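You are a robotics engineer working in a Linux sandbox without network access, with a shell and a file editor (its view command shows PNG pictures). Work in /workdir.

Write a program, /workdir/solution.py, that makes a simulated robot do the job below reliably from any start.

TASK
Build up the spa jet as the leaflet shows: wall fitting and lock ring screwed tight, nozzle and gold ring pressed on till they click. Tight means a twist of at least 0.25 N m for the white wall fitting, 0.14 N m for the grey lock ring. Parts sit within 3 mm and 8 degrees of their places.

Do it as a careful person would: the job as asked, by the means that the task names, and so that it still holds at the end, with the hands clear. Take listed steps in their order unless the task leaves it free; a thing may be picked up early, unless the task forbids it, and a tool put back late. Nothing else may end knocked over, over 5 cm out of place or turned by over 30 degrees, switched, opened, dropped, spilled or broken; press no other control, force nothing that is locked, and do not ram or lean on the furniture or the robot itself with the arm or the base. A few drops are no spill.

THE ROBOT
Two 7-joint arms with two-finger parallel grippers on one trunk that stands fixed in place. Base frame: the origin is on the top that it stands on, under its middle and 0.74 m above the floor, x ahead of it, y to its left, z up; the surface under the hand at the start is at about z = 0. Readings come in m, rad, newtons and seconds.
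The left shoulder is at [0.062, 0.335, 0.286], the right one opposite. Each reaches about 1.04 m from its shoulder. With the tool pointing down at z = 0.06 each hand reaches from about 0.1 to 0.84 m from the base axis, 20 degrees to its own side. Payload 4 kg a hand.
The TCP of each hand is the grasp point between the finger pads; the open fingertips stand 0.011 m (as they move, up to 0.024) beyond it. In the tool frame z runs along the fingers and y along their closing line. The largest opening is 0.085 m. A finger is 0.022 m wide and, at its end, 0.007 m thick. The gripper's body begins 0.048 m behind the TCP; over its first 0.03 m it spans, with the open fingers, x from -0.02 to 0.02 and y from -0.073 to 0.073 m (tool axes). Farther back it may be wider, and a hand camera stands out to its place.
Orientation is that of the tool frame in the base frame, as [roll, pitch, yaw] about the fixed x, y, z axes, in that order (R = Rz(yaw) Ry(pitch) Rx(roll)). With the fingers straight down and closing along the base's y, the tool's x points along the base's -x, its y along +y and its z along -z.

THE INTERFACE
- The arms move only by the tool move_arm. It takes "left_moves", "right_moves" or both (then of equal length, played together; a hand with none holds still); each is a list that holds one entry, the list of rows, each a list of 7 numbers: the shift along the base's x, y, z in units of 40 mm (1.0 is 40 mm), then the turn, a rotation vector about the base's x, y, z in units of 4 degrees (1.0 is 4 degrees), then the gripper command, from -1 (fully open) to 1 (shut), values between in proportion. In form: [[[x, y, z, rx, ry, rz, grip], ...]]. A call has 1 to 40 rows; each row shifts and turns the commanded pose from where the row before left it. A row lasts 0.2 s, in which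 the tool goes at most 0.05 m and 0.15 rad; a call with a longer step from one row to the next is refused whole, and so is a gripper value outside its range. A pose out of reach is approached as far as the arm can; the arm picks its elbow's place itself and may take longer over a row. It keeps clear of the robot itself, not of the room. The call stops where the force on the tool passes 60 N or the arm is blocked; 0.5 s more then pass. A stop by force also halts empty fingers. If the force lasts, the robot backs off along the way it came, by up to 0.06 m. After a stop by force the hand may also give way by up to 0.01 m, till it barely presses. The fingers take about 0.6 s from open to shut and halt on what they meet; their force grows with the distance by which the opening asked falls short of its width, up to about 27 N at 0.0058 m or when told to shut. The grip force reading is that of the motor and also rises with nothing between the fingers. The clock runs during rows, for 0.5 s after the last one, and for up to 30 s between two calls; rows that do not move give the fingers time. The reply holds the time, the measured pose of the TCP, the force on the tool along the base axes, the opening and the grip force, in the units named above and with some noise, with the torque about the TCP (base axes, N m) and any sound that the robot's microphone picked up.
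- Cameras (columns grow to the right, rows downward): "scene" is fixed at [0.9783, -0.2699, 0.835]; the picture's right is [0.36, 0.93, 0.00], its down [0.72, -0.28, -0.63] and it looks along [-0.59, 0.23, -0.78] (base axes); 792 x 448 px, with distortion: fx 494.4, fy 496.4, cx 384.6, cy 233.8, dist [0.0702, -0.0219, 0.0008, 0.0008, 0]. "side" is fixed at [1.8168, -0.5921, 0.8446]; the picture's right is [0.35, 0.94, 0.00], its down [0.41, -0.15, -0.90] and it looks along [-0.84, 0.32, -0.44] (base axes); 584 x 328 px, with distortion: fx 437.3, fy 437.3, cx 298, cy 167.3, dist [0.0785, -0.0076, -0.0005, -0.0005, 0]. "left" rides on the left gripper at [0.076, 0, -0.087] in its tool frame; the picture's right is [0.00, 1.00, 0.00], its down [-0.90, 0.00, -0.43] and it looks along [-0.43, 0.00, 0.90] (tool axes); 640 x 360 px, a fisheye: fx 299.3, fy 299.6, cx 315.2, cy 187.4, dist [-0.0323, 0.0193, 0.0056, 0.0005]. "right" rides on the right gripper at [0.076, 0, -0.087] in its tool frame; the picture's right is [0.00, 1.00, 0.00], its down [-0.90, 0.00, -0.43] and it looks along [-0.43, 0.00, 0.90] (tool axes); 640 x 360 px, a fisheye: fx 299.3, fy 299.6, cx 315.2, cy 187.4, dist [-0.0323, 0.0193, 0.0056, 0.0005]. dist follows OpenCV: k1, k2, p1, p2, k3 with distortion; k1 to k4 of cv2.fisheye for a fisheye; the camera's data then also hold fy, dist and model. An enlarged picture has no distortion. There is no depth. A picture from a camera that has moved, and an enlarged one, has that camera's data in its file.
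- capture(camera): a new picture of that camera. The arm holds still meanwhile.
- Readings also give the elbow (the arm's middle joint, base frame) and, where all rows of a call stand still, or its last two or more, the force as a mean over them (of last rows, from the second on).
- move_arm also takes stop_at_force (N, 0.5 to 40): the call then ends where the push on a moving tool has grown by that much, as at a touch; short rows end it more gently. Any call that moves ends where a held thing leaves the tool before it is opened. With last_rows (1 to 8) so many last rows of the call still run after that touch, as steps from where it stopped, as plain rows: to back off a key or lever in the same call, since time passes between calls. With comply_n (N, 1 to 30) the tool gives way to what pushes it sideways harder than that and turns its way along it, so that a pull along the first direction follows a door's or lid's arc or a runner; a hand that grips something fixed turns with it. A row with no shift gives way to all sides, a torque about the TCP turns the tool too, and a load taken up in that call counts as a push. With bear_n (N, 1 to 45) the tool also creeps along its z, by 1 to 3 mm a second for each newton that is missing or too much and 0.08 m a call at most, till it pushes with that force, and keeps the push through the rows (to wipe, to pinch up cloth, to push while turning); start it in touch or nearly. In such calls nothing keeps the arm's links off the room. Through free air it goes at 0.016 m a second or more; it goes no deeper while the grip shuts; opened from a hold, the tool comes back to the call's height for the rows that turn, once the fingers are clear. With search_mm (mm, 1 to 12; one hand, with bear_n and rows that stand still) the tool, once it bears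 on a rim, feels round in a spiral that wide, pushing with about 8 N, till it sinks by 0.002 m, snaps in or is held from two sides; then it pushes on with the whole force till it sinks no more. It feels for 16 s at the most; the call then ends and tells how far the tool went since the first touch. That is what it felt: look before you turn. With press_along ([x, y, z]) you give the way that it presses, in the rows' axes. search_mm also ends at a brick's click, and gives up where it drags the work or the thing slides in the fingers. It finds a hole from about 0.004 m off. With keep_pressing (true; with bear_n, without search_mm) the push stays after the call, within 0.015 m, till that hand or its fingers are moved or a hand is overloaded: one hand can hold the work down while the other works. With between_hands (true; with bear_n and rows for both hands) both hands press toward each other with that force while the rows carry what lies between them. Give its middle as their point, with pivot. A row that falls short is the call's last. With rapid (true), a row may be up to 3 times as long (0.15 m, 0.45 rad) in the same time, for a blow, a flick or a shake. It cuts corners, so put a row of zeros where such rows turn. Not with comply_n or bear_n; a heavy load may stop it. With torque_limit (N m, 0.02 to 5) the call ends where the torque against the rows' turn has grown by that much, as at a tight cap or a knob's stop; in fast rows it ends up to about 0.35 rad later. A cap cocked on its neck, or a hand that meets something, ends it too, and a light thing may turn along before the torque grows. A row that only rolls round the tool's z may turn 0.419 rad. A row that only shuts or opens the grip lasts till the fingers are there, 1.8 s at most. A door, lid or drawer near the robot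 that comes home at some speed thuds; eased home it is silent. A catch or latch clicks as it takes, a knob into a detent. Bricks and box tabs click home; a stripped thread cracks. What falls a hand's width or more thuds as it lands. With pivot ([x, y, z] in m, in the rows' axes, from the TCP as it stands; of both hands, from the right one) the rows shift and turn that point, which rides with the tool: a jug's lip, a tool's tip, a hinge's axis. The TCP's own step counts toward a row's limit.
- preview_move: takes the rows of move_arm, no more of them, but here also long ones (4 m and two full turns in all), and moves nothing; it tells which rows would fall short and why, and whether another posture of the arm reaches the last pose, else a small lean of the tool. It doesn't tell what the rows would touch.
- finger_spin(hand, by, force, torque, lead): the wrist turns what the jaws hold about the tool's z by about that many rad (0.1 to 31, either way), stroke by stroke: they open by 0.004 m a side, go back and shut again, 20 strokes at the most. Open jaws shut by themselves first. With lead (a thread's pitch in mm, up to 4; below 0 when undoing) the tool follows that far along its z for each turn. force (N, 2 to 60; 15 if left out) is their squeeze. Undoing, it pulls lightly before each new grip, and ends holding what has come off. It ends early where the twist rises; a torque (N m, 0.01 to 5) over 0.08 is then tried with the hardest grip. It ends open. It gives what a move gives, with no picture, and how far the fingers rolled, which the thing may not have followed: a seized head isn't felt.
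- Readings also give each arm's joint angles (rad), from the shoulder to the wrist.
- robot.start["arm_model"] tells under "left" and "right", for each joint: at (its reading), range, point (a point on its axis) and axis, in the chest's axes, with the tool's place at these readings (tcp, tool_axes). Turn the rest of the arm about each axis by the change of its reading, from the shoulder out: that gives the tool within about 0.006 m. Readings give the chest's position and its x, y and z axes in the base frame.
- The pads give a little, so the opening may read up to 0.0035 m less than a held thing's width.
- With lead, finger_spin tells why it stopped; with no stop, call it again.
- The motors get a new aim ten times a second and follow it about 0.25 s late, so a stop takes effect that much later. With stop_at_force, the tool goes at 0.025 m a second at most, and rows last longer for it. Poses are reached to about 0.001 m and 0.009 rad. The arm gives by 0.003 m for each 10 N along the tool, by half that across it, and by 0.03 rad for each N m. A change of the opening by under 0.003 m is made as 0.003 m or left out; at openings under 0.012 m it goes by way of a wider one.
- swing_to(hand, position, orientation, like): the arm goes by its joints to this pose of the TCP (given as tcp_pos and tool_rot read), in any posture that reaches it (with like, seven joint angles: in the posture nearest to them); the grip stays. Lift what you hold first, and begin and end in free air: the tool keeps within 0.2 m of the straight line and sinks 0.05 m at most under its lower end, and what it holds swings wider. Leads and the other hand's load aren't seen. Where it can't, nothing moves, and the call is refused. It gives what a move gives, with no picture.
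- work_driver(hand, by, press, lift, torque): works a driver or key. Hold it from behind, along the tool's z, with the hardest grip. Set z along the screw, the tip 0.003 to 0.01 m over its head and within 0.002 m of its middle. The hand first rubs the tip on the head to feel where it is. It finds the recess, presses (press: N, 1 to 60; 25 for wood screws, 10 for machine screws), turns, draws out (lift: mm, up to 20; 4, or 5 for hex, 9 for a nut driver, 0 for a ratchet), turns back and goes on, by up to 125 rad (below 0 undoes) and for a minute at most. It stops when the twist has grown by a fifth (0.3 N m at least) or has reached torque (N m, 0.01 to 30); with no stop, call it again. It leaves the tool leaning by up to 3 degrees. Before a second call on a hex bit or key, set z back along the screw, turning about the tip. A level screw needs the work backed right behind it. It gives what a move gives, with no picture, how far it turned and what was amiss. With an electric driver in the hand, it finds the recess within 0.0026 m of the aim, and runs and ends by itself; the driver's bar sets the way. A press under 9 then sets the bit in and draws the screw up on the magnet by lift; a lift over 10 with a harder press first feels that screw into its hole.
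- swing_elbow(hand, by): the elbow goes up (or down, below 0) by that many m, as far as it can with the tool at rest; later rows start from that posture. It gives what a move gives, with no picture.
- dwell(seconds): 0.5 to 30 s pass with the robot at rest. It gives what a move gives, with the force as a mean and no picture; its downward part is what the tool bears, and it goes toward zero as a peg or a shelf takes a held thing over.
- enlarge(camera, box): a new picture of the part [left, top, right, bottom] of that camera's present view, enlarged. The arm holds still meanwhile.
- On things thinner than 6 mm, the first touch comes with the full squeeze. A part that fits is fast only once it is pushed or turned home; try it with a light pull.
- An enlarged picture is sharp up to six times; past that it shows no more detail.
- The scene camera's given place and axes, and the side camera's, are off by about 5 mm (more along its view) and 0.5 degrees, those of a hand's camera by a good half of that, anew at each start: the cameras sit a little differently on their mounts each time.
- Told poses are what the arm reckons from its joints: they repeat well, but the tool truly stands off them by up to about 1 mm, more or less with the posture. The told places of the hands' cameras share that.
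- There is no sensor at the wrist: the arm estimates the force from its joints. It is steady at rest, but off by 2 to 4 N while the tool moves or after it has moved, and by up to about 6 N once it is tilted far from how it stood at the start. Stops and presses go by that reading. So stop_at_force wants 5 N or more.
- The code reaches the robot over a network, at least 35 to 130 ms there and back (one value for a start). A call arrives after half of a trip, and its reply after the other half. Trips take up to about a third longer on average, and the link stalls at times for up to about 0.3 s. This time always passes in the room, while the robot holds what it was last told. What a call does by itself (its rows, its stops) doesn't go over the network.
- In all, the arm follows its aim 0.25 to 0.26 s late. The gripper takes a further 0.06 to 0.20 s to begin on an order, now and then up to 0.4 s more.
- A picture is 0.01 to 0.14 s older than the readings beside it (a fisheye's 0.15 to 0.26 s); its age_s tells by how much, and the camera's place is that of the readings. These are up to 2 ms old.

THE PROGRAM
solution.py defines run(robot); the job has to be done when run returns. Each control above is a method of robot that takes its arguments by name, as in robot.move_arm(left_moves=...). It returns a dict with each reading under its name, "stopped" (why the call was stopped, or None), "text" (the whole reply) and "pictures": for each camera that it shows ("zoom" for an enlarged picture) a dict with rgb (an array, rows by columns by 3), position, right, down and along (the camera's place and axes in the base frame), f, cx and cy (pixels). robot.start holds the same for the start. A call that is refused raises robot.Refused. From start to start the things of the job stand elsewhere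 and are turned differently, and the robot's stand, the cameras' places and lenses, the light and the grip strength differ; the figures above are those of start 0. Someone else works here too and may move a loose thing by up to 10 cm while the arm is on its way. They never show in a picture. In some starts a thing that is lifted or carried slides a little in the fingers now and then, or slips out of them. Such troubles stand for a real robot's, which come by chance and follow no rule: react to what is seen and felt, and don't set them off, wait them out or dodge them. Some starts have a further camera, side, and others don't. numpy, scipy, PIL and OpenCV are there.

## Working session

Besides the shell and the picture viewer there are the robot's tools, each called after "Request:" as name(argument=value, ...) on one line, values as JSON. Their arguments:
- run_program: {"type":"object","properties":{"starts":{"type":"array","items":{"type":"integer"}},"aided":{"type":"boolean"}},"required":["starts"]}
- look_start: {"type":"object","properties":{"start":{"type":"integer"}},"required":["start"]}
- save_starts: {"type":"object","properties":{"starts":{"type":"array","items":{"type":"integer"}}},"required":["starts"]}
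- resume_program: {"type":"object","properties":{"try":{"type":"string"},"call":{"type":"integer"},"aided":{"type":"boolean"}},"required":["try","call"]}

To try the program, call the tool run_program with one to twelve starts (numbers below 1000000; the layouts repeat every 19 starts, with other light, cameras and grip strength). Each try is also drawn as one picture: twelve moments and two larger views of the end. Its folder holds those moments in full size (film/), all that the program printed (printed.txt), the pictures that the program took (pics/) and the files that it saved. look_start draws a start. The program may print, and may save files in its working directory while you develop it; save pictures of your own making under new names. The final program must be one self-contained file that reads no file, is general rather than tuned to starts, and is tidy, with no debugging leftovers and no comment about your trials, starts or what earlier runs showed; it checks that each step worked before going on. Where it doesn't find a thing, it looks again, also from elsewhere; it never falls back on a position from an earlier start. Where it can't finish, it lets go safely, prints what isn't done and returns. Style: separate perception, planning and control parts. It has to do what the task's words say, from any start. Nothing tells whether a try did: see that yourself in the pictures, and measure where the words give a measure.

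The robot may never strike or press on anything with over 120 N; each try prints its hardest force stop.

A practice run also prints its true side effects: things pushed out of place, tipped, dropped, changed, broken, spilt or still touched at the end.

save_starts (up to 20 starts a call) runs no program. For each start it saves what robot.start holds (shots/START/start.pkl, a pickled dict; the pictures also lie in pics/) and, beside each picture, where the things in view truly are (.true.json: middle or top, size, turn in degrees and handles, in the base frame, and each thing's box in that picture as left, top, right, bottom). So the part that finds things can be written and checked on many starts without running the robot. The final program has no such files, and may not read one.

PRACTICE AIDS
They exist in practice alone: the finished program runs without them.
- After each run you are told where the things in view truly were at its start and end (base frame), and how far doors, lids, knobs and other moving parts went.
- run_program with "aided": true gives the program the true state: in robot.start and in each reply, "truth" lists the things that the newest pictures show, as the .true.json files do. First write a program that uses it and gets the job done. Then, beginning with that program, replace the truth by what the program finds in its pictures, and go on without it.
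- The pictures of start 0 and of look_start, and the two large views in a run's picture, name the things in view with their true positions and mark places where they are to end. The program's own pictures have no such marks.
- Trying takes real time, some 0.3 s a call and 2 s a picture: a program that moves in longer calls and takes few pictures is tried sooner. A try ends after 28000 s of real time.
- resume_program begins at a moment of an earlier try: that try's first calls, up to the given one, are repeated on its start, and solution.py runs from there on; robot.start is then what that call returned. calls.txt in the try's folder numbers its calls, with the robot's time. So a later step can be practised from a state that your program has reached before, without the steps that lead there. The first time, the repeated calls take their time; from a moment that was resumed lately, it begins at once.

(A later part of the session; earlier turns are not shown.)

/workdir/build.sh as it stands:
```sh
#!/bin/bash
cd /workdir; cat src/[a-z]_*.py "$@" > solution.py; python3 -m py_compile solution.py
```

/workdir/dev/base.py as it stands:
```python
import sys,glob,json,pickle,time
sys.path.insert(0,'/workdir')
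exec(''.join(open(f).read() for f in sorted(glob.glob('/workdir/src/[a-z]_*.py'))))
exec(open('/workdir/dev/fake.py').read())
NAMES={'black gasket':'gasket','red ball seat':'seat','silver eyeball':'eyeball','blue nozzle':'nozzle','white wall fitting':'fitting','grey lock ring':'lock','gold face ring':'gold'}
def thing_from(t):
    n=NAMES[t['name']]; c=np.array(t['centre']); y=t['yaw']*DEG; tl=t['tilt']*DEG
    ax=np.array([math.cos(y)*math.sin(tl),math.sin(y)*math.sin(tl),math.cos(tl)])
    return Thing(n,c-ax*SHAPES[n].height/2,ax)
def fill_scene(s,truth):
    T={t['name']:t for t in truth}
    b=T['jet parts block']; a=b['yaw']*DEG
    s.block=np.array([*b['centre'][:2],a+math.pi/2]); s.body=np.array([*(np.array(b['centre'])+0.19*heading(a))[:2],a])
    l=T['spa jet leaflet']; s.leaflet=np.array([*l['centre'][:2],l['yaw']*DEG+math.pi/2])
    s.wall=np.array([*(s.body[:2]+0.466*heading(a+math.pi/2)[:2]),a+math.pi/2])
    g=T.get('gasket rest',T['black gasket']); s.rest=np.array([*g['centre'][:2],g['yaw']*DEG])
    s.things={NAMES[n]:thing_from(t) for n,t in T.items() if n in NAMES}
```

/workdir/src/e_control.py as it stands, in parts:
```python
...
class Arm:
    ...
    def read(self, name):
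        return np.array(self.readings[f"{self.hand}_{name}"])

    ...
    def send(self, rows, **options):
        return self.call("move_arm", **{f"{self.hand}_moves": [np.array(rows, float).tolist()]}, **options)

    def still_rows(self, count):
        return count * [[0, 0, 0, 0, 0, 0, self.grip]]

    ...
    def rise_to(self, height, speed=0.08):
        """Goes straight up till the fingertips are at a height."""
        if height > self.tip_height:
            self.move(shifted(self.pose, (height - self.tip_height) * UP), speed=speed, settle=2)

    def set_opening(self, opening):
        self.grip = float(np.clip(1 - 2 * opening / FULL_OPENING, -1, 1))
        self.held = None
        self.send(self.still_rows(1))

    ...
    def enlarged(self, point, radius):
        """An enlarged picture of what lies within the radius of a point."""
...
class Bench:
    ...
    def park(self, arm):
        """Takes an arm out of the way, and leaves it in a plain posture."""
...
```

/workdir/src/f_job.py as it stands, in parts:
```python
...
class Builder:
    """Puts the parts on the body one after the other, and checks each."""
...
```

```bash
cd /workdir && cat > dev/e10.py <<'EOF'

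def run(robot):
    import pickle
    np.set_printoptions(precision=2,suppress=True,linewidth=200)
    g=dict(globals()); exec(open('/workdir/dev/fake.py').read(),g); exec(open('/workdir/dev/base.py').read().split("fake.py').read())")[1],g)
    st=g['load_start'](5)
    for k in ('arm_model','pictures','chest position','chest axes'): robot.start[k]=st[k]
    B=Builder(robot); b=B.bench; B.scene.table=np.array([[0,-0.4],[1,0.45]]); g['fill_scene'](B.scene,st['truth']); L=b.arms[0]
    b.park(L); print(L.pose,L.posture)
EOF
./build.sh dev/e10.py
```

```text
(no output)
```

Request:
resume_program(try="026_start5", call=138)

```text
start 5: the program ran to its end; ended at 216 s after 1 calls; force stops 0; side effects: none; picture: runs/028_start5/film.png
truly, at the start (base frame, m): black gasket middle [0.27, 0.037, 0.011], turned -17.0 degrees; red ball seat middle [0.657, -0.133, 0.009], turned 99.0 degrees; silver eyeball middle [0.423, -0.136, 0.021], turned -21.0 degrees; blue nozzle middle [0.529, 0.064, 0.009], turned 8.0 degrees; white wall fitting middle [0.281, 0.14, 0.018], turned 102.0 degrees; grey lock ring middle [0.787, -0.061, 0.015], turned -165.0 degrees; gold face ring middle [0.927, -0.148, 0.009], turned 70.0 degrees; jet parts block middle [0.41, -0.016, 0.008], turned 0.0 degrees; gasket rest middle [0.27, 0.037, 0.004], turned -17.0 degrees; spa jet leaflet middle [0.73, 0.218, 0.133], turned -8.0 degrees
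truly, at the end (base frame, m): black gasket middle [0.6, -0.016, 0.087], turned -16.0 degrees; red ball seat middle [0.657, -0.133, 0.009], turned 99.0 degrees; silver eyeball middle [0.423, -0.136, 0.021], turned -21.0 degrees; blue nozzle middle [0.6, -0.016, 0.072], turned 28.0 degrees; white wall fitting middle [0.281, 0.14, 0.018], turned 102.0 degrees; grey lock ring middle [0.787, -0.061, 0.015], turned -165.0 degrees; gold face ring middle [0.927, -0.148, 0.009], turned 70.0 degrees
[ 0.55  0.36  0.68 -2.71 -1.39] [-0.13 -0.2  -0.41  1.63  1.1   0.77 -1.2 ]
```

```bash
cd /workdir && ./build.sh dev/hook.py
```

```text
(no output)
```

Request:
run_program(starts=[5,11,12,13,14,15], aided=true)

```text
start 5: the program ran to its end; ended at 746 s after 401 calls; force stops 1, the hardest at 60 N; side effects: none; picture: runs/029_start5/film.png
truly, at the start (base frame, m): black gasket middle [0.27, 0.037, 0.011], turned -17.0 degrees; red ball seat middle [0.657, -0.133, 0.009], turned 99.0 degrees; silver eyeball middle [0.423, -0.136, 0.021], turned -21.0 degrees; blue nozzle middle [0.529, 0.064, 0.009], turned 8.0 degrees; white wall fitting middle [0.281, 0.14, 0.018], turned 102.0 degrees; grey lock ring middle [0.787, -0.061, 0.015], turned -165.0 degrees; gold face ring middle [0.927, -0.148, 0.009], turned 70.0 degrees; jet parts block middle [0.41, -0.016, 0.008], turned 0.0 degrees; gasket rest middle [0.27, 0.037, 0.004], turned -17.0 degrees; spa jet leaflet middle [0.73, 0.218, 0.133], turned -8.0 degrees
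truly, at the end (base frame, m): black gasket middle [0.6, -0.016, 0.087], turned -21.0 degrees; red ball seat middle [0.6, -0.016, 0.104], turned 103.0 degrees; silver eyeball middle [0.599, -0.016, 0.122], turned -17.0 degrees; blue nozzle middle [0.6, -0.016, 0.072], turned 128.0 degrees; white wall fitting middle [0.6, -0.016, 0.092], turned 100.0 degrees; grey lock ring middle [0.6, -0.016, 0.112], turned -163.0 degrees; gold face ring middle [0.6, -0.016, 0.124], turned 60.0 degrees
Setback: the nozzle slipped out of the fingers
Setback: the nozzle does not sit in its place
Setback: stopped in row 2 (right hand): the held thing left the tool; the commanded pose is now the measured one
Setback: stopped in row 2 (right hand): the held thing left the tool; the commanded pose is now the measured one
Setback: the lock has been moved
Setback: the gold slipped out of the fingers
Setback: stopped in row 1 (right hand): the held thing left the tool; the commanded pose is now the measured one
The spa jet is built up.

start 11: the program ran to its end; ended at 594 s after 292 calls; force stops 0; side effects: none; picture: runs/029_start11/film.png
truly, at the start (base frame, m): black gasket middle [0.263, -0.063, 0.011], turned -3.0 degrees; red ball seat middle [0.519, 0.076, 0.009], turned 106.0 degrees; silver eyeball middle [0.395, -0.126, 0.021], turned 38.0 degrees; blue nozzle middle [0.672, -0.113, 0.009], turned -66.0 degrees; white wall fitting middle [0.48, -0.176, 0.018], turned -89.0 degrees; grey lock ring middle [0.621, -0.195, 0.015], turned 8.0 degrees; gold face ring middle [0.662, 0.073, 0.009], turned 60.0 degrees; spa jet leaflet middle [0.5, 0.251, 0.133], turned 5.0 degrees; jet parts block middle [0.41, -0.016, 0.008], turned 0.0 degrees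; gasket rest middle [0.263, -0.063, 0.004], turned -3.0 degrees
truly, at the end (base frame, m): black gasket middle [0.6, -0.016, 0.087], turned -3.0 degrees; red ball seat middle [0.6, -0.016, 0.104], turned 99.0 degrees; silver eyeball middle [0.599, -0.016, 0.122], turned 33.0 degrees; blue nozzle middle [0.6, -0.016, 0.072], turned -38.0 degrees; white wall fitting middle [0.6, -0.016, 0.091], turned -95.0 degrees; grey lock ring middle [0.6, -0.016, 0.112], turned 13.0 degrees; gold face ring middle [0.6, -0.016, 0.124], turned 60.0 degrees
Setback: stopped in row 3 (left hand): the held thing left the tool; the commanded pose is now the measured one
The spa jet is built up.

start 12: the program ran to its end; ended at 517 s after 268 calls; force stops 0; side effects: none; picture: runs/029_start12/film.png
truly, at the start (base frame, m): black gasket middle [0.167, -0.046, 0.011], turned -28.0 degrees; red ball seat middle [0.798, -0.011, 0.009], turned -94.0 degrees; silver eyeball middle [0.362, -0.124, 0.021], turned -141.0 degrees; blue nozzle middle [0.198, -0.23, 0.009], turned -58.0 degrees; white wall fitting middle [0.217, 0.095, 0.018], turned -106.0 degrees; grey lock ring middle [0.72, -0.084, 0.015], turned -158.0 degrees; gold face ring middle [0.618, 0.075, 0.009], turned -73.0 degrees; spa jet leaflet middle [0.532, 0.286, 0.133], turned 12.0 degrees; jet parts block middle [0.31, -0.016, 0.008], turned 0.0 degrees
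truly, at the end (base frame, m): black gasket middle [0.501, -0.016, 0.087], turned -31.0 degrees; red ball seat middle [0.5, -0.016, 0.104], turned -59.0 degrees; silver eyeball middle [0.426, -0.213, 0.012], turned 123.0 degrees; blue nozzle middle [0.5, -0.016, 0.072], turned 25.0 degrees; white wall fitting middle [0.5, -0.016, 0.091], turned 83.0 degrees; grey lock ring middle [0.72, -0.084, 0.015], turned -158.0 degrees; gold face ring middle [0.618, 0.075, 0.009], turned -73.0 degrees
Setback: the eyeball slipped out of the fingers
Setback: the eyeball has been moved
Setback: the eyeball has been moved
Setback: the eyeball has been moved
Setback: the eyeball has been moved
Setback: the eyeball has been moved
Setback: the eyeball has been moved
Setback: the eyeball has been moved
Giving up: the eyeball has been moved
Not done: eyeball, lock, gold

start 13: the program ran to its end; ended at 675 s after 353 calls; force stops 0; side effects: none; picture: runs/029_start13/film.png
truly, at the start (base frame, m): black gasket middle [0.248, 0.278, 0.011], turned -91.0 degrees; red ball seat middle [0.375, -0.39, 0.009], turned -44.0 degrees; silver eyeball middle [0.214, 0.08, 0.021], turned 15.0 degrees; blue nozzle middle [0.441, -0.09, 0.009], turned 139.0 degrees; white wall fitting middle [0.465, 0.229, 0.018], turned -148.0 degrees; grey lock ring middle [0.363, -0.264, 0.015], turned -6.0 degrees; gold face ring middle [0.253, -0.214, 0.009], turned -117.0 degrees; spa jet leaflet middle [0.619, -0.053, 0.133], turned -91.0 degrees; gasket rest middle [0.248, 0.278, 0.004], turned -91.0 degrees; jet parts block middle [0.334, 0.14, 0.008], turned -90.0 degrees
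truly, at the end (base frame, m): black gasket middle [0.302, -0.066, 0.039], turned -61.0 degrees; red ball seat middle [0.375, -0.39, 0.009], turned -44.0 degrees; silver eyeball middle [0.214, 0.08, 0.021], turned 15.0 degrees; blue nozzle middle [0.334, -0.05, 0.072], turned 23.0 degrees; white wall fitting middle [0.465, 0.229, 0.018], turned -148.0 degrees; grey lock ring middle [0.363, -0.264, 0.015], turned -6.0 degrees; gold face ring middle [0.253, -0.214, 0.009], turned -117.0 degrees
Setback: the gasket does not sit in its place
Setback: the gasket does not sit in its place
Setback: the gasket does not sit in its place
Setback: the gasket does not sit in its place
Setback: the gasket has been moved
Setback: the gasket has been moved
Setback: the gasket has been moved
Setback: the gasket has been moved
Giving up: the gasket has been moved
Not done: gasket, fitting, seat, eyeball, lock, gold

start 14: the program ran to its end; ended at 683 s after 341 calls; force stops 0; side effects: none; picture: runs/029_start14/film.png
truly, at the start (base frame, m): black gasket middle [0.296, -0.171, 0.011], turned -26.0 degrees; red ball seat middle [0.752, 0.113, 0.009], turned 98.0 degrees; silver eyeball middle [0.577, 0.107, 0.021], turned 133.0 degrees; blue nozzle middle [0.308, -0.01, 0.009], turned 1.0 degrees; white wall fitting middle [0.549, -0.128, 0.018], turned 119.0 degrees; grey lock ring middle [0.868, -0.123, 0.015], turned -153.0 degrees; gold face ring middle [0.691, -0.165, 0.009], turned 30.0 degrees; spa jet leaflet middle [0.586, 0.261, 0.133], turned -4.0 degrees; jet parts block middle [0.41, -0.016, 0.008], turned 0.0 degrees; gasket rest middle [0.296, -0.171, 0.004], turned -26.0 degrees
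truly, at the end (base frame, m): black gasket middle [0.6, -0.016, 0.087], turned -31.0 degrees; red ball seat middle [0.6, -0.017, 0.104], turned 106.0 degrees; silver eyeball middle [0.6, -0.016, 0.122], turned 133.0 degrees; blue nozzle middle [0.6, -0.016, 0.071], turned -90.0 degrees; white wall fitting middle [0.6, -0.016, 0.091], turned 113.0 degrees; grey lock ring middle [0.6, -0.016, 0.112], turned -132.0 degrees; gold face ring middle [0.6, -0.016, 0.124], turned 30.0 degrees
Setback: the nozzle does not sit in its place
Setback: stopped in row 3 (right hand): the held thing left the tool; the commanded pose is now the measured one
The spa jet is built up.

start 15: the program ran to its end; ended at 705 s after 322 calls; force stops 0; side effects: none; picture: runs/029_start15/film.png
truly, at the start (base frame, m): black gasket middle [0.304, 0.251, 0.011], turned -84.0 degrees; red ball seat middle [0.378, -0.437, 0.009], turned 32.0 degrees; silver eyeball middle [0.229, 0.25, 0.021], turned -113.0 degrees; blue nozzle middle [0.433, -0.071, 0.009], turned 63.0 degrees; white wall fitting middle [0.185, 0.182, 0.018], turned 171.0 degrees; grey lock ring middle [0.22, -0.214, 0.015], turned 159.0 degrees; gold face ring middle [0.419, -0.28, 0.009], turned 53.0 degrees; spa jet leaflet middle [0.622, 0.015, 0.133], turned -74.0 degrees; gasket rest middle [0.304, 0.251, 0.004], turned -84.0 degrees; jet parts block middle [0.334, 0.14, 0.008], turned -90.0 degrees
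truly, at the end (base frame, m): black gasket middle [0.334, -0.05, 0.087], turned -90.0 degrees; red ball seat middle [0.334, -0.05, 0.104], turned 33.0 degrees; silver eyeball middle [0.334, -0.05, 0.122], turned -108.0 degrees; blue nozzle middle [0.334, -0.05, 0.072], turned -172.0 degrees; white wall fitting middle [0.334, -0.05, 0.091], turned 160.0 degrees; grey lock ring middle [0.334, -0.05, 0.112], turned 166.0 degrees; gold face ring middle [0.334, -0.05, 0.124], turned 53.0 degrees
Setback: there is no safe route
Setback: there is no safe route
Setback: stopped in row 3 (left hand): the held thing left the tool; the commanded pose is now the measured one
The spa jet is built up.
```

```bash
cd /workdir && awk '/=========== gasket/{f=1} f' runs/029_start13/log.txt | cut -c1-170 | head -60; echo; awk '/=========== eyeball/{f=1} f' runs/029_start12/log.txt | cut -c1-170 | head -24
```

```text
 170.5 #104 add =========== gasket
 182.2 #106   hover right [249.7 270.8] 0.075 yaw120 lean-0
 182.2 #108    measure g25/26 gasket foot[248.2 278.1 8.0] tilt0.0 err[0.2 0.1 -0.5] ttilt0 q0.91
 182.2 #108    measure g25/27 gasket foot[246.2 280.2 0.3] tilt0.0 err[-1.8 2.2 -8.2] ttilt0 q0.50
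 186.2 #111    measure g26/28 gasket foot[248.0 278.3 8.3] tilt0.0 err[0.0 0.3 -0.2] ttilt0 q0.96
 190.0 #114   feel_down touch=False tips8.5
 190.0 #115    measure g27/29 gasket foot[248.3 278.5 7.9] tilt0.0 err[1.3 -0.5 0.4] ttilt0 q0.95
 191.8 #118    measure g28/30 gasket foot[248.2 278.6 7.9] tilt0.4 err[0.2 -0.4 -0.6] ttilt0 q0.97
 193.3 #119   pick right yaw120 lean0 w8.4 held[0.1 24.7 25.0] lean_up-0.1
 197.4 #121    choose1 g29/31 gasket foot[333.5 -51.1 107.2] tilt0.2 err[0.5 -0.1 -0.3] ttilt0 q0.95 moved [-0.3 -0.2 0.1]
 197.4 #121    choose9 g29/32 body foot[334.2 -50.7 -0.2] tilt0.0 q0.78 moved [-0.0 0.1 -0.2]
 200.7 #123   feel_down touch=True foot[334.1 -50.4 86.9]
 200.7 #123   insert axis[334.2 -50.7 -0.2] q[ 1.3  0.6  0.7  1.9 -0.5  0.8 -1.3]
 206.3 #128    choose7 g30/33 gasket foot[334.1 -50.4 83.3] tilt0.5 err[-6.9 4.6 -2.2] ttilt8 q0.45 moved [-0.1 0.3 -0.5]
 206.3 #128    measure g30/34 gasket foot[340.9 -54.9 84.7] tilt7.9 err[0.2 -0.1 -0.9] ttilt8 q0.90
 206.3 #128   look_on_body right gasket foot[340.9 -54.9 84.7] tilt7.9 err[0.2 -0.1 -0.9] ttilt8
 206.3 #128   !! add Trouble the gasket does not sit in its place
 206.3 #128 add =========== gasket
 209.2 #130    choose7 g31/35 gasket foot[334.2 -50.7 83.8] tilt1.5 err[-6.9 4.3 -1.7] ttilt8 q0.48 moved [0.0 0.0 -0.0]
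 209.2 #130    measure g31/36 gasket foot[340.8 -55.1 84.7] tilt7.9 err[0.1 -0.3 -0.8] ttilt8 q0.90
 209.2 #130   look_on_body right gasket foot[340.8 -55.1 84.7] tilt7.9 err[0.1 -0.3 -0.8] ttilt8
 232.3 #146    choose7 g32/37 gasket foot[334.4 -50.6 83.4] tilt1.4 err[6.3 3.5 -2.1] ttilt6 q0.44 moved [0.2 0.1 -0.4]
 232.3 #146    measure g32/38 gasket foot[327.6 -53.2 85.4] tilt6.6 err[-0.7 0.7 -0.1] ttilt6 q0.93
 232.3 #146   look_on_body right gasket foot[327.6 -53.2 85.4] tilt6.6 err[-0.7 0.7 -0.1] ttilt6
 232.3 #146   !! add Trouble the gasket does not sit in its place
 232.3 #146 add =========== gasket
 235.2 #148    choose7 g33/39 gasket foot[334.1 -50.7 87.9] tilt0.4 err[6.1 3.3 2.4] ttilt6 q0.48 moved [-0.1 -0.0 4.1]
 235.2 #148    measure g33/40 gasket foot[328.1 -54.2 85.5] tilt6.7 err[-0.1 -0.3 -0.0] ttilt6 q0.92
 235.2 #148   look_on_body right gasket foot[328.1 -54.2 85.5] tilt6.7 err[-0.1 -0.3 -0.0] ttilt6
 264.2 #170    choose7 g34/41 gasket foot[334.0 -50.3 82.9] tilt1.6 err[32.0 15.6 46.4] ttilt71 q0.48 moved [-0.2 0.4 -0.9]
 264.2 #170    measure g34/42 gasket foot[334.2 -50.5 78.4] tilt0.2 err[32.2 15.5 41.9] ttilt71 q0.86
 264.2 #170   look_on_body right gasket foot[334.2 -50.5 78.4] tilt0.2 err[32.2 15.5 41.9] ttilt71
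 264.2 #170   !! add Trouble the gasket does not sit in its place
 264.2 #170 add =========== gasket
 267.1 #172    choose7 g35/43 gasket foot[334.4 -50.8 85.1] tilt0.7 err[32.3 15.2 48.6] ttilt71 q0.48 moved [0.2 -0.1 1.3]
 267.1 #172    measure g35/44 gasket foot[334.0 -50.5 78.8] tilt0.2 err[32.0 15.5 42.3] ttilt71 q0.84
 267.1 #172   look_on_body right gasket foot[334.0 -50.5 78.8] tilt0.2 err[32.0 15.5 42.3] ttilt71
 293.3 #192    choose7 g36/45 gasket foot[333.9 -50.8 85.8] tilt2.3 err[31.8 15.3 49.3] ttilt71 q0.50 moved [-0.3 -0.1 2.0]
 293.3 #192    measure g36/46 gasket foot[334.0 -50.2 79.3] tilt0.2 err[32.0 15.8 42.8] ttilt71 q0.78
 293.3 #192   look_on_body right None
 293.3 #192   !! add Trouble the gasket does not sit in its place
 293.3 #192 add =========== gasket
 296.7 #194    choose7 g37/47 gasket foot[334.2 -50.5 84.5] tilt1.0 err[32.2 15.5 48.0] ttilt71 q0.51 moved [0.0 0.2 0.7]
 296.7 #194    measure g37/48 gasket foot[334.0 -50.5 79.9] tilt0.1 err[31.9 15.5 43.4] ttilt71 q0.77
 296.7 #194   look_on_body right None
 320.1 #203   overview 4
 327.6 #204   hover left [273.0 553.0] 0.075 yaw60 lean-0
 327.6 #206    measure g38/49 gasket foot[277.7 538.4 -0.0] tilt0.0 err[-24.3 604.4 -36.5] ttilt71 q0.16
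 327.6 #206    measure g38/50 gasket foot[259.4 560.2 45.0] tilt41.3 err[-43.5 624.8 7.9] ttilt71 q0.22
 337.0 #207   hover left [273.0 553.0] 0.18 yaw-120 lean-0
 348.1 #210   hover right [296.0 284.5] 0.075 yaw-30 lean0
 348.1 #212    measure g39/51 gasket foot[291.1 296.6 0.0] tilt0.0 err[-10.9 362.6 -36.5] ttilt71 q0.18
 348.1 #212    measure g39/52 gasket foot[254.2 291.9 50.7] tilt75.6 err[-45.3 357.9 12.3] ttilt71 q0.79
 357.4 #215    measure g40/53 gasket foot[244.7 286.8 49.6] tilt75.7 err[-54.9 352.8 11.3] ttilt71 q0.28
 357.4 #215   !! confirm Trouble the gasket has been moved
 357.4 #215 add =========== gasket
 361.0 #217   hover right [256.7 291.9] 0.075 yaw-180 lean0
 363.0 #219   hover right [267.7 249.7] 0.075 yaw-180 lean-0
 363.0 #221    measure g41/54 gasket foot[264.5 261.4 7.9] tilt0.0 err[-37.5 327.4 -28.6] ttilt71 q0.26
 363.0 #221    measure g41/55 gasket foot[259.6 261.2 -0.0] tilt0.0 err[-42.4 327.2 -36.5] ttilt71 q0.25

 384.5 #185 add =========== eyeball
 387.7 #186   hover right [365.0 -125.7] 0.075 yaw-90 lean0
 387.7 #188    measure g43/48 eyeball foot[362.2 -124.6 0.2] tilt0.0 err[0.2 -0.6 0.4] ttilt0 q0.95
 391.4 #191    measure g44/49 eyeball foot[362.5 -124.4 0.3] tilt0.0 err[0.5 -0.4 0.5] ttilt0 q0.94
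 397.2 #197    measure g45/50 eyeball foot[362.3 -124.6 0.0] tilt0.0 err[0.3 -0.6 0.3] ttilt0 q0.91
 399.1 #200    measure g46/51 eyeball foot[362.5 -125.7 0.3] tilt2.3 err[-0.3 -0.8 0.6] ttilt1 q0.88
 400.7 #201   pick right yaw270 lean0 w13.5 held[-1.4 -0.5 53.9] lean_up-2.3
 402.9 #202      move_arm {} p [459.7 -50.4 185.7] F [-1.4, -1.5, 1.5] w 0.0 stopped in row 9 (right hand): the held thing left the tool; the commanded pose is now the me
 402.9 #202   !! check_hold Trouble the eyeball slipped out of the fingers
 402.9 #202 add =========== eyeball
 406.0 #205    choose7 g47/52 eyeball foot[499.9 -17.4 101.5] tilt0.7 err[74.2 195.7 110.7] ttilt103 q0.46 moved [-0.5 0.1 0.3]
 406.0 #205    measure g47/53 eyeball foot[500.9 -20.5 94.2] tilt19.5 err[74.6 199.6 102.3] ttilt103 q0.65
 406.0 #205   look_on_body right None
 427.6 #215   overview 5
 433.1 #216   hover left [424.9 -208.4] 0.075 yaw30 lean-0
 433.1 #218    measure g48/54 eyeball foot[428.9 -193.2 17.7] tilt106.5 err[-1.6 -0.1 -0.3] ttilt103 q0.58
 433.1 #218    measure g48/55 eyeball foot[424.9 -212.2 26.9] tilt27.2 err[-9.9 -3.4 33.8] ttilt103 q0.73
 438.0 #221    measure g49/56 eyeball foot[419.0 -214.5 26.0] tilt29.9 err[-16.7 -5.7 32.4] ttilt103 q0.73
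 438.0 #221   !! confirm Trouble the eyeball has been moved
 438.0 #221 add =========== eyeball
 441.3 #223   hover left [416.1 -216.4] 0.075 yaw30 lean-0
 441.3 #225    measure g50/57 eyeball foot[415.9 -215.4 42.5] tilt180.0 err[-10.1 -2.4 9.2] ttilt103 q0.57
 441.3 #225    measure g50/58 eyeball foot[408.2 -219.4 55.7] tilt154.9 err[-9.8 -2.2 24.4] ttilt103 q0.79
 446.8 #228    measure g51/59 eyeball foot[413.0 -224.5 52.0] tilt158.9 err[-6.7 -7.2 20.2] ttilt103 q0.56
```

```bash
cd /workdir && grep -B7 -A2 -E '!!' runs/029_start5/log.txt | grep -v 'hover' | cut -c1-185 | head -80; echo; grep -B8 -A8 -E 'nozzle does not' runs/029_start14/log.txt | cut -c1-170
```

```text
 122.6 #72    measure g19/18 nozzle foot[270.4 -125.7 0.1] tilt0.0 err[0.4 0.3 0.1] ttilt0 q0.85
 126.5 #75    measure g20/19 nozzle foot[270.4 -125.8 0.1] tilt0.0 err[0.4 0.2 0.1] ttilt0 q0.86
 129.4 #78    measure g21/20 nozzle foot[270.4 -126.1 0.1] tilt0.0 err[0.4 -0.1 0.1] ttilt0 q0.83
 131.5 #81    measure g22/21 nozzle foot[270.3 -126.0 0.2] tilt1.0 err[-0.4 -0.1 0.2] ttilt1 q0.85
 133.0 #82   pick left yaw90 lean0 w12.5 held[0.5 0.5 51.6] lean_up-0.3
 136.2 #83      move_arm {} p [531.4 -38.3 156.1] F [0.8, 0.0, -1.0] w 0.0 stopped in row 13 (left hand): the held thing left the tool; the commanded pose is now the measured one {'hear
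 136.2 #83   !! check_hold Trouble the nozzle slipped out of the fingers
 143.3 #84 swing left [ 2.2  0.4  2.9  1.1  2.4 -1.4 -2.7]
 148.6 #85      swing_to {} p [598.6 130.9 798.8] F [1.4, 0.0, 0.0] w 0.0 stopped (left hand): the arm was blocked (upper arm on something outside); the commanded pose is now the measur
--
 183.2 #111   feel_down touch=True foot[601.5 -13.4 53.5]
 184.7 #112      move_arm {} p [601.7 -14.5 105.2] F [0.9, -1.0, 3.3] w 0.0152  {'hardest press of base, trunk or arm so far': '54 N', 'stops so far': '2, the hardest at 60 N'}
 186.1 #113      move_arm {} p [602.0 -14.4 129.5] F [2.5, -0.3, 0.8] w 0.0156  {'hardest press of base, trunk or arm so far': '54 N', 'stops so far': '2, the hardest at 60 N'}
 187.6 #114      move_arm {} p [601.9 -14.5 129.2] F [2.6, -0.3, 0.8] w 0.085  {'hardest press of base, trunk or arm so far': '54 N', 'stops so far': '2, the hardest at 60 N'}
 189.2 #115      move_arm {} p [600.3 -15.8 144.0] F [0.8, -1.2, 1.5] w 0.085  {'hardest press of base, trunk or arm so far': '54 N', 'stops so far': '2, the hardest at 60 N'}
 189.2 #116    choose7 g28/29 nozzle foot[600.1 -16.7 58.1] tilt2.9 err[-0.3 -1.2 3.1] ttilt5 q0.89 moved [-0.3 -0.7 3.0]
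 189.2 #116   look_on_body right nozzle foot[600.1 -16.7 58.1] tilt2.9 err[-0.3 -1.2 3.1] ttilt5
 189.2 #116   !! add Trouble the nozzle does not sit in its place
 189.2 #116 add =========== nozzle
 191.3 #117      move_arm {} p [600.3 -15.8 143.9] F [1.8, -1.5, 1.4] w 0.085  {'hardest press of base, trunk or arm so far': '54 N', 'stops so far': '2, the hardest at 60 N'}
--
 207.1 #128      move_arm {} p [599.7 -15.6 112.1] F [1.1, -0.8, 2.3] w 0.0359  {'hardest press of base, trunk or arm so far': '54 N', 'stops so far': '2, the hardest at 60 N'}
 208.1 #129      move_arm {} p [600.8 -16.3 112.9] F [-0.2, 0.1, 0.9] w 0.0359  {'hardest press of base, trunk or arm so far': '54 N', 'stops so far': '2, the hardest at 60 N'}
 209.1 #130      move_arm {} p [600.0 -16.3 112.2] F [0.5, -0.2, 1.2] w 0.0359  {'hardest press of base, trunk or arm so far': '54 N', 'stops so far': '2, the hardest at 60 N'}
 210.1 #131      move_arm {} p [600.5 -15.6 112.3] F [0.2, 0.0, 1.0] w 0.0359  {'hardest press of base, trunk or arm so far': '54 N', 'stops so far': '2, the hardest at 60 N'}
 211.1 #132      move_arm {} p [600.1 -16.2 112.6] F [0.0, -0.1, 0.8] w 0.0359  {'hardest press of base, trunk or arm so far': '54 N', 'stops so far': '2, the hardest at 60 N'}
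 212.2 #133      move_arm {} p [600.0 -16.1 112.7] F [1.1, 0.1, 2.7] w 0.0  {'hardest press of base, trunk or arm so far': '54 N', 'stops so far': '2, the hardest at 60 N'}
 213.0 #134      move_arm {} p [600.3 -16.5 128.8] F [1.5, -0.7, 1.8] w 0.0 stopped in row 2 (right hand): the held thing left the tool; the commanded pose is now the measured one {'har
 213.0 #134   !! move Trouble stopped in row 2 (right hand): the held thing left the tool; the commanded pose is now the measured one
 213.0 #134 add =========== nozzle
 214.7 #135      move_arm {} p [600.5 -16.4 128.9] F [1.4, -0.9, 1.8] w 0.085  {'hardest press of base, trunk or arm so far': '54 N', 'stops so far': '2, the hardest at 60 N'}
--
 233.8 #149      move_arm {} p [600.4 -16.3 112.9] F [1.6, -0.1, 0.0] w 0.0359  {'hardest press of base, trunk or arm so far': '54 N', 'stops so far': '2, the hardest at 60 N'}
 234.8 #150      move_arm {} p [600.3 -16.5 112.6] F [1.4, -0.1, 0.2] w 0.0359  {'hardest press of base, trunk or arm so far': '54 N', 'stops so far': '2, the hardest at 60 N'}
 235.8 #151      move_arm {} p [599.4 -15.7 112.5] F [1.6, -0.4, 0.4] w 0.0359  {'hardest press of base, trunk or arm so far': '54 N', 'stops so far': '2, the hardest at 60 N'}
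 236.8 #152      move_arm {} p [600.6 -16.1 112.3] F [1.6, -0.5, 0.4] w 0.0359  {'hardest press of base, trunk or arm so far': '54 N', 'stops so far': '2, the hardest at 60 N'}
 237.8 #153      move_arm {} p [600.6 -16.1 112.4] F [1.8, -0.5, 0.5] w 0.0359  {'hardest press of base, trunk or arm so far': '54 N', 'stops so far': '2, the hardest at 60 N'}
 239.0 #154      move_arm {} p [600.6 -16.2 112.6] F [1.8, -0.5, 1.5] w 0.0  {'hardest press of base, trunk or arm so far': '54 N', 'stops so far': '2, the hardest at 60 N'}
 239.8 #155      move_arm {} p [600.2 -15.8 125.7] F [1.2, -2.3, 1.4] w 0.0 stopped in row 2 (right hand): the held thing left the tool; the commanded pose is now the measured one {'har
 239.8 #155   !! move Trouble stopped in row 2 (right hand): the held thing left the tool; the commanded pose is now the measured one
 239.8 #155 add =========== nozzle
 241.5 #156      move_arm {} p [600.2 -15.7 125.7] F [1.1, -2.4, 1.5] w 0.0846  {'hardest press of base, trunk or arm so far': '54 N', 'stops so far': '2, the hardest at 60 N'}
--
 490.6 #276 add =========== lock
 494.1 #277      move_arm {} p [776.1 -63.3 97.0] F [2.6, -1.7, 0.2] w 0.085  {'hardest press of base, trunk or arm so far': '54 N', 'stops so far': '2, the hardest at 60 N'}
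 494.1 #279    measure g57/64 lock foot[787.4 -61.2 -0.4] tilt0.0 err[0.4 -0.2 -0.6] ttilt0 q0.93
 496.0 #280      move_arm {} p [776.2 -63.2 97.3] F [2.6, -1.7, 0.1] w 0.0624  {'hardest press of base, trunk or arm so far': '54 N', 'stops so far': '2, the hardest at 60 N'}
 497.8 #281      move_arm {} p [783.0 -61.2 71.1] F [0.8, -0.5, 2.4] w 0.0624  {'hardest press of base, trunk or arm so far': '54 N', 'stops so far': '2, the hardest at 60 N'}
 497.8 #282    measure g58/65 lock foot[789.3 -63.6 -0.5] tilt0.0 err[39.3 68.4 -0.8] ttilt0 q0.30
 497.8 #282   !! confirm Trouble the lock has been moved
 497.8 #282 add =========== lock
 499.3 #283      move_arm {} p [783.0 -61.1 71.5] F [0.7, -0.5, 2.4] w 0.085  {'hardest press of base, trunk or arm so far': '54 N', 'stops so far': '2, the hardest at 60 N'}
--
 655.4 #335    measure g67/75 gold foot[928.4 -147.9 0.1] tilt0.0 err[1.4 0.1 -0.0] ttilt0 q0.75
 657.3 #336      move_arm {} p [921.9 -148.2 23.2] F [1.0, -0.1, 1.3] w 0.0569  {'hardest press of base, trunk or arm so far': '54 N', 'stops so far': '2, the hardest at 60 N'}
 658.0 #337      move_arm {} p [921.9 -148.2 23.2] F [1.0, -0.1, 1.3] w 0.0569  {'hardest press of base, trunk or arm so far': '54 N', 'stops so far': '2, the hardest at 60 N'}
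 658.0 #338    measure g68/76 gold foot[928.0 -147.9 0.2] tilt2.4 err[0.4 0.2 0.1] ttilt0 q0.92
 659.8 #339      move_arm {} p [914.0 -147.5 59.9] F [1.1, -1.0, 1.1] w 0.0569  {'hardest press of base, trunk or arm so far': '54 N', 'stops so far': '2, the hardest at 60 N'}
 659.8 #339   pick right yaw180 lean-42 w56.9 held[-10.9 -0.4 21.2] lean_up-44.4
 663.2 #340      move_arm {} p [567.7 -199.3 60.3] F [0.9, 0.6, 0.2] w 0.0 stopped in row 13 (right hand): the held thing left the tool; the commanded pose is now the measured one {'har
 663.2 #340   !! check_hold Trouble the gold slipped out of the fingers
 663.2 #340 add =========== gold
 665.1 #341      move_arm {} p [567.5 -199.6 60.2] F [1.3, 0.4, 0.5] w 0.085  {'hardest press of base, trunk or arm so far': '54 N', 'stops so far': '2, the hardest at 60 N'}
--
 699.8 #370      move_arm {} p [600.3 -17.0 168.2] F [1.7, -0.7, 1.5] w 0.0694  {'hardest press of base, trunk or arm so far': '54 N', 'stops so far': '2, the hardest at 60 N'}
 701.0 #371      move_arm {} p [600.2 -16.9 168.4] F [1.6, -0.7, 1.5] w 0.0363  {'hardest press of base, trunk or arm so far': '54 N', 'stops so far': '2, the hardest at 60 N'}
 701.9 #372      move_arm {} p [600.6 -15.1 159.2] F [2.9, -1.0, 1.6] w 0.0363  {'hardest press of base, trunk or arm so far': '54 N', 'stops so far': '2, the hardest at 60 N'}
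 702.9 #373      move_arm {} p [599.8 -14.9 159.2] F [2.3, -1.0, 0.7] w 0.0363  {'hardest press of base, trunk or arm so far': '54 N', 'stops so far': '2, the hardest at 60 N'}
 706.6 #374      move_arm {'stop_at_force': 32} p [601.3 -14.6 154.6] F [-0.7, -1.7, 22.6] w 0.0394  {'heard': 'snap', 'hardest press of base, trunk or arm so far': '54 N', 'stops so fa
 706.6 #374   feel_down touch=False tips132.1
 707.6 #375      move_arm {} p [600.3 -15.1 155.4] F [-0.3, -1.8, 4.9] w 0.0331 stopped in row 1 (right hand): the held thing left the tool; the commanded pose is now the measured one {
 707.6 #375   !! move Trouble stopped in row 1 (right hand): the held thing left the tool; the commanded pose is now the measured one
 709.0 #376      move_arm {} p [600.5 -14.7 178.6] F [1.7, -0.7, 0.6] w 0.0359  {'hardest press of base, trunk or arm so far': '54 N', 'stops so far': '2, the hardest at 60 N'}
 709.0 #376 add =========== gold

 123.5 #70    choose9 g18/19 body foot[600.0 -16.2 -0.1] tilt0.0 q0.78 moved [-0.1 -0.2 -0.1]
 133.6 #77   feel_down touch=True foot[600.5 -17.0 58.9]
 133.6 #77   insert axis[600.0 -16.2 -0.1] q[ 0.8  1.   0.5  1.  -0.4  1.3 -1.9]
 136.4 #78      move_arm {'stop_at_force': 24} p [600.9 -16.4 105.5] F [-3.8, 2.6, 19.3] w 0.0124  {'heard': 'snap'}
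 136.4 #78   feel_down touch=False foot[600.2 -17.0 54.2]
 143.7 #84    choose7 g19/20 nozzle foot[599.7 -16.1 56.4] tilt2.6 err[0.5 -0.2 1.3] ttilt3 q0.79 moved [-0.2 0.1 1.4]
 143.7 #84    measure g19/21 nozzle foot[600.0 -15.3 58.3] tilt2.3 err[0.7 0.7 3.3] ttilt3 q0.90
 143.7 #84   look_on_body left nozzle foot[600.0 -15.3 58.3] tilt2.3 err[0.7 0.7 3.3] ttilt3
 143.7 #84   !! add Trouble the nozzle does not sit in its place
 143.7 #84 add =========== nozzle
 146.3 #86    choose7 g20/22 nozzle foot[599.5 -16.0 55.9] tilt2.7 err[0.3 -0.1 0.9] ttilt3 q0.81 moved [-0.4 0.3 1.0]
 146.3 #86   look_on_body left nozzle foot[599.5 -16.0 55.9] tilt2.7 err[0.3 -0.1 0.9] ttilt3
 173.7 #107    choose7 g21/23 nozzle foot[599.7 -16.4 55.8] tilt1.7 err[0.1 -0.2 1.8] ttilt0 q0.78 moved [-0.3 -0.2 0.9]
 173.7 #107    measure g21/24 nozzle foot[600.9 -15.6 60.3] tilt3.6 err[1.9 0.2 6.3] ttilt0 q0.80
 173.7 #107   look_on_body left nozzle foot[599.7 -16.4 55.8] tilt1.7 err[0.1 -0.2 1.8] ttilt0
 173.7 #107 add =========== gasket
 178.1 #108   hover left [294.5 -171.2] 0.075 yaw180 lean-0
```

```bash
cd /workdir && cat > dev/res.py <<'EOF'

def resumed(robot,n):
    import pickle
    np.set_printoptions(precision=2,suppress=True,linewidth=200)
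    g=dict(globals()); exec(open('/workdir/dev/fake.py').read(),g); exec(open('/workdir/dev/base.py').read().split("fake.py').read())")[1],g)
    st=g['load_start'](n)
    for k in ('arm_model','pictures','chest position','chest axes'): robot.start[k]=st[k]
    B=Builder(robot); B.scene.table=np.array([[0,-0.4],[1,0.45]]); g['fill_scene'](B.scene,st['truth'])
    return B
def peek(arm,point,tag,name):
    reply={}
    c=arm.call
    def call(*a,**k):
        reply.update(c(*a,**k)); return reply
    arm.call=call; arm.enlarged(np.array(point),0.05); arm.call=c
    print(tag,[(np.round(np.array(t['centre'])*1e3),t['tilt']) for t in reply['truth'] if name in t['name']],np.round(arm.position*1e3,1),arm.opening,arm.read('contact_force'))
EOF
cat > dev/e10.py <<'EOF'

def run(robot):
    B=resumed(robot,13); a=B.bench.arms[1]; a.grip=1.0; p=[0.334,-0.05,0.088]; print(a.pose)
    peek(a,p,'held','gasket'); a.set_opening(0.0204); peek(a,p,'open','gasket'); a.send(a.still_rows(2)); peek(a,p,'wait','gasket'); a.rise_to(0.103); peek(a,p,'up','gasket')
EOF
./build.sh dev/res.py dev/e10.py
```

```text
(no output)
```

Request:
resume_program(try="029_start13", call=123, aided=true)

```text
start 13: the program ran to its end; ended at 204 s after 7 calls; force stops 0; side effects: none; picture: runs/030_start13/film.png
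truly, at the start (base frame, m): black gasket middle [0.248, 0.278, 0.011], turned -91.0 degrees; red ball seat middle [0.375, -0.39, 0.009], turned -44.0 degrees; silver eyeball middle [0.214, 0.08, 0.021], turned 15.0 degrees; blue nozzle middle [0.441, -0.09, 0.009], turned 139.0 degrees; white wall fitting middle [0.465, 0.229, 0.018], turned -148.0 degrees; grey lock ring middle [0.363, -0.264, 0.015], turned -6.0 degrees; gold face ring middle [0.253, -0.214, 0.009], turned -117.0 degrees; spa jet leaflet middle [0.619, -0.053, 0.133], turned -91.0 degrees; gasket rest middle [0.248, 0.278, 0.004], turned -91.0 degrees; jet parts block middle [0.334, 0.14, 0.008], turned -90.0 degrees
truly, at the end (base frame, m): black gasket middle [0.341, -0.055, 0.088], turned -68.0 degrees; red ball seat middle [0.375, -0.39, 0.009], turned -44.0 degrees; silver eyeball middle [0.214, 0.08, 0.021], turned 15.0 degrees; blue nozzle middle [0.334, -0.05, 0.072], turned 23.0 degrees; white wall fitting middle [0.465, 0.229, 0.018], turned -148.0 degrees; grey lock ring middle [0.363, -0.264, 0.015], turned -6.0 degrees; gold face ring middle [0.253, -0.214, 0.009], turned -117.0 degrees; jet parts block middle [0.334, 0.14, 0.008], turned -90.0 degrees; spa jet leaflet middle [0.619, -0.053, 0.133], turned -91.0 degrees; gasket rest middle [0.25, 0.28, 0.004], turned -91.0 degrees
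[ 0.36 -0.04  0.11  2.09 -0.01]
held [(array([334., -50.,  90.]), 1), (array([250., 280.,   4.]), 0)] [355.8 -37.6 112. ] 0.0084 [0.6 0.9 3.9]
open [(array([341., -55.,  88.]), 8), (array([250., 280.,   4.]), 0)] [355.7 -37.7 112. ] 0.0204 [0.7 0.8 3.1]
wait [(array([341., -55.,  88.]), 8), (array([250., 280.,   4.]), 0)] [355.7 -37.6 112. ] 0.0204 [0.7 0.9 3.1]
up [(array([341., -55.,  88.]), 8), (array([250., 280.,   4.]), 0)] [355.8 -37.5 126.7] 0.0204 [-0.7  0.4  0.9]
```

```bash
cd /workdir && ls runs/030_start13/pics; python3 - <<'EOF'
import cv2,glob,numpy as np
fs=[f for f in sorted(glob.glob('/workdir/runs/030_start13/pics/*zoom*.png'))]
ims=[cv2.resize(cv2.imread(f),(450,450)) for f in fs[:2]+fs[3:]]
cv2.imwrite('/workdir/v/a.png',np.hstack(ims))
EOF
```

```text
151_zoom.json
151_zoom.png
153_zoom.json
153_zoom.png
155_zoom.json
155_zoom.png
157_zoom.json
157_zoom.png
```

View /workdir/v/a.png

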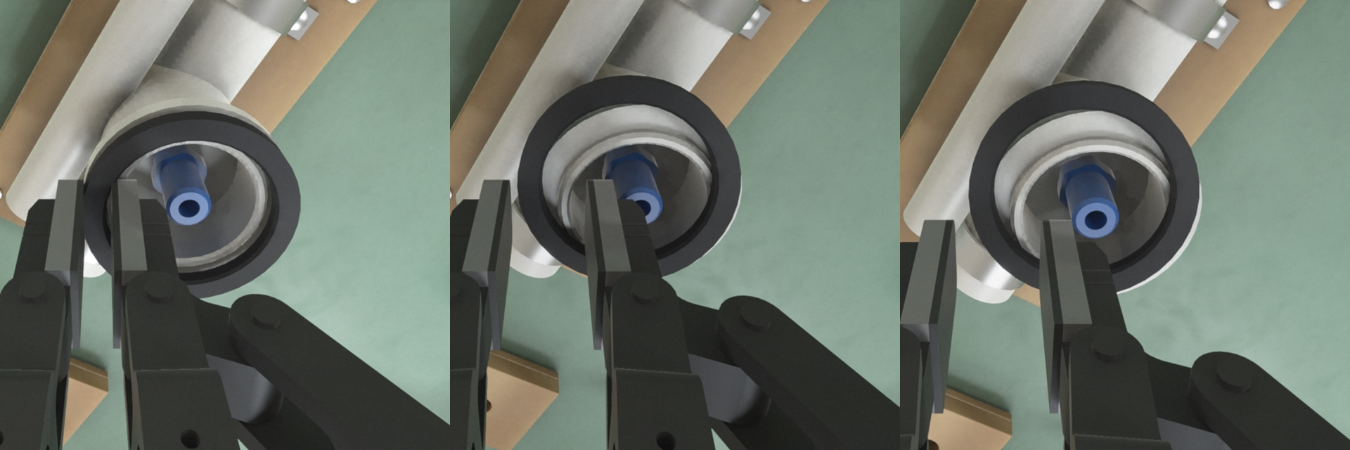

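```bash
cd /workdir && cat > dev/e10.py <<'EOF'

def run(robot):
    B=resumed(robot,13); a=B.bench.arms[1]; a.grip=1.0; p=[0.334,-0.05,0.088]
    for w in (0.004,0.0072,0.0104,0.0136,0.0204):
        a.set_opening(w); peek(a,p,f'open{w}','black'); print(a.read('gripper_force'))
    a.rise_to(0.103); peek(a,p,'up','black')
EOF
./build.sh dev/res.py dev/e10.py; grep -n -A4 'swing left' runs/029_start5/log.txt | cut -c1-420 | head; grep -E 'swing' runs/029_start*/log.txt | cut -c1-120
```

```text
32: 143.3 #84 swing left [ 2.2  0.4  2.9  1.1  2.4 -1.4 -2.7]
33- 148.6 #85      swing_to {} p [598.6 130.9 798.8] F [1.4, 0.0, 0.0] w 0.0 stopped (left hand): the arm was blocked (upper arm on something outside); the commanded pose is now the measured one {'the left upper arm leant on something, up to 60 N': '', 'hardest press of base, trunk or arm so far': '54 N', 'stops so far': 1}
34: 148.6 #85   swing left False [ 1.9 -0.2  1.8  1.4  1.7 -0.8 -2. ]
35- 148.6 #85 add =========== nozzle
36- 154.0 #86      move_arm {} p [531.6 -38.7 101.0] F [1.3, -1.7, 2.0] w 0.085  {'hardest press of base, trunk or arm so far': '54 N', 'stops so far': 1}
37- 154.0 #86   hover right [531.0 -39.0] 0.075 yaw60 lean-0
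38- 156.2 #88      move_arm {} p [488.4 -52.0 100.1] F [2.5, 0.3, 1.7] w 0.085  {'hardest press of base, trunk or arm so far': '54 N', 'stops so far': 1}
runs/029_start11/log.txt:  50.2 #21 swing right [-2.1 -0.3 -1.1  1.6 -1.6  1.5 -1.7]
runs/029_start11/log.txt:  55.3 #22   swing right True [-0.4 -0.1  0.2  1.6 -1.3  1.1 -1.8]
runs/029_start12/log.txt: 509.2 #267 swing left [ 2.6  0.3  2.5  1.7  0.8  0.6 -1. ]
runs/029_start12/log.txt: 517.3 #268   swing left True [ 0.3 -0.1 -0.3  1.1  0.9  1.3 -0.9]
runs/029_start13/log.txt:  14.3 #6 swing left [-1.8  0.5 -2.4  1.7  1.3  0.7  2.2]
runs/029_start13/log.txt:  20.2 #7   swing left True [-0.1 -0.2 -0.4  1.6  1.1  0.8  1.9]
runs/029_start13/log.txt: 416.1 #242 swing left [ 2.4  0.3  2.7  1.1  0.   1.5 -0.2]
runs/029_start13/log.txt: 427.0 #243   swing left True [ 0.   0.3  1.1  1.3 -1.7  1.9  1.5]
runs/029_start13/log.txt: 455.4 #256 swing right [ 2.3  0.3  2.7  1.1 -0.   1.5 -0.1]
runs/029_start13/log.txt: 461.9 #257   swing right True [ 0.1  0.3  1.2  1.3 -1.7  1.9  1.5]
runs/029_start13/log.txt: 588.3 #308 swing right [2.3 0.4 2.4 1.7 0.5 0.5 2.4]
runs/029_start13/log.txt: 592.8 #309   swing right True [ 1.5 -0.6  1.5  1.3 -0.6  1.1  1.1]
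runs/029_start13/log.txt: 669.5 #352 swing left [-1.6  0.4 -2.6  1.1  0.9  1.7  2.6]
runs/029_start13/log.txt: 675.5 #353   swing left True [ 0.1 -0.1 -0.6  1.   0.9  1.6  2.4]
runs/029_start14/log.txt:   3.8 #1 swing right [-1.6  0.5 -2.6  1.1  0.9  1.7  2.6]
runs/029_start14/log.txt:   9.8 #2   swing right True [ 0.1 -0.1 -0.6  1.   0.9  1.6  2.4]
runs/029_start15/log.txt:  14.5 #6 swing left [-2.   0.5 -2.4  1.7  1.1  0.6  2.3]
runs/029_start15/log.txt:  20.5 #7   swing left True [-0.1 -0.2 -0.4  1.6  1.1  0.8  1.9]
runs/029_start15/log.txt: 110.7 #50 swing left [-1.3  0.5 -1.9  0.9  0.   1.3  0.6]
runs/029_start15/log.txt: 114.1 #51   swing left True [-1.3 -0.4 -1.   1.1 -0.1  1.1 -0.3]
runs/029_start15/log.txt: 699.5 #321 swing left [-1.5  0.1 -2.2  1.1  1.   1.4  2.2]
runs/029_start15/log.txt: 705.0 #322   swing left True [-2.   0.1 -2.6  1.1  1.   1.3  2.3]
runs/029_start5/log.txt: 143.3 #84 swing left [ 2.2  0.4  2.9  1.1  2.4 -1.4 -2.7]
runs/029_start5/log.txt: 148.6 #85      swing_to {} p [598.6 130.9 798.8] F [1.4, 0.0, 0.0] w 0.0 stopped (left hand): t
runs/029_start5/log.txt: 148.6 #85   swing left False [ 1.9 -0.2  1.8  1.4  1.7 -0.8 -2. ]
```

Request:
resume_program(try="029_start13", call=123, aided=true)

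```text
start 13: the program ran to its end; ended at 209 s after 12 calls; force stops 0; side effects: none; picture: runs/031_start13/film.png
truly, at the start (base frame, m): black gasket middle [0.248, 0.278, 0.011], turned -91.0 degrees; red ball seat middle [0.375, -0.39, 0.009], turned -44.0 degrees; silver eyeball middle [0.214, 0.08, 0.021], turned 15.0 degrees; blue nozzle middle [0.441, -0.09, 0.009], turned 139.0 degrees; white wall fitting middle [0.465, 0.229, 0.018], turned -148.0 degrees; grey lock ring middle [0.363, -0.264, 0.015], turned -6.0 degrees; gold face ring middle [0.253, -0.214, 0.009], turned -117.0 degrees; spa jet leaflet middle [0.619, -0.053, 0.133], turned -91.0 degrees; gasket rest middle [0.248, 0.278, 0.004], turned -91.0 degrees; jet parts block middle [0.334, 0.14, 0.008], turned -90.0 degrees
truly, at the end (base frame, m): black gasket middle [0.333, -0.05, 0.087], turned -92.0 degrees; red ball seat middle [0.375, -0.39, 0.009], turned -44.0 degrees; silver eyeball middle [0.214, 0.08, 0.021], turned 15.0 degrees; blue nozzle middle [0.334, -0.05, 0.072], turned 23.0 degrees; white wall fitting middle [0.465, 0.229, 0.018], turned -148.0 degrees; grey lock ring middle [0.363, -0.264, 0.015], turned -6.0 degrees; gold face ring middle [0.253, -0.214, 0.009], turned -117.0 degrees; jet parts block middle [0.334, 0.14, 0.008], turned -90.0 degrees; spa jet leaflet middle [0.619, -0.053, 0.133], turned -91.0 degrees; gasket rest middle [0.25, 0.28, 0.004], turned -91.0 degrees
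open0.004 [(array([334., -50.,  90.]), 1)] [355.8 -37.7 112. ] 0.0084 [0.8 0.9 3.3]
15.8
open0.0072 [(array([334., -50.,  88.]), 4)] [355.7 -37.8 112.4] 0.0076 [1.  0.5 3.7]
0.9
open0.0104 [(array([333., -50.,  87.]), 0)] [355.6 -37.6 111.8] 0.0104 [-0.2  0.1  3.4]
0.1
open0.0136 [(array([333., -50.,  87.]), 0)] [355.6 -37.6 111.7] 0.0132 [ 0.1 -0.3  2.3]
0.0
open0.0204 [(array([333., -50.,  87.]), 0)] [355.6 -37.6 111.7] 0.0204 [ 0.1 -0.3  2.3]
0.0
up [(array([333., -50.,  87.]), 0)] [355.5 -38.2 127.2] 0.0204 [ 0.4 -0.8  0.5]
```

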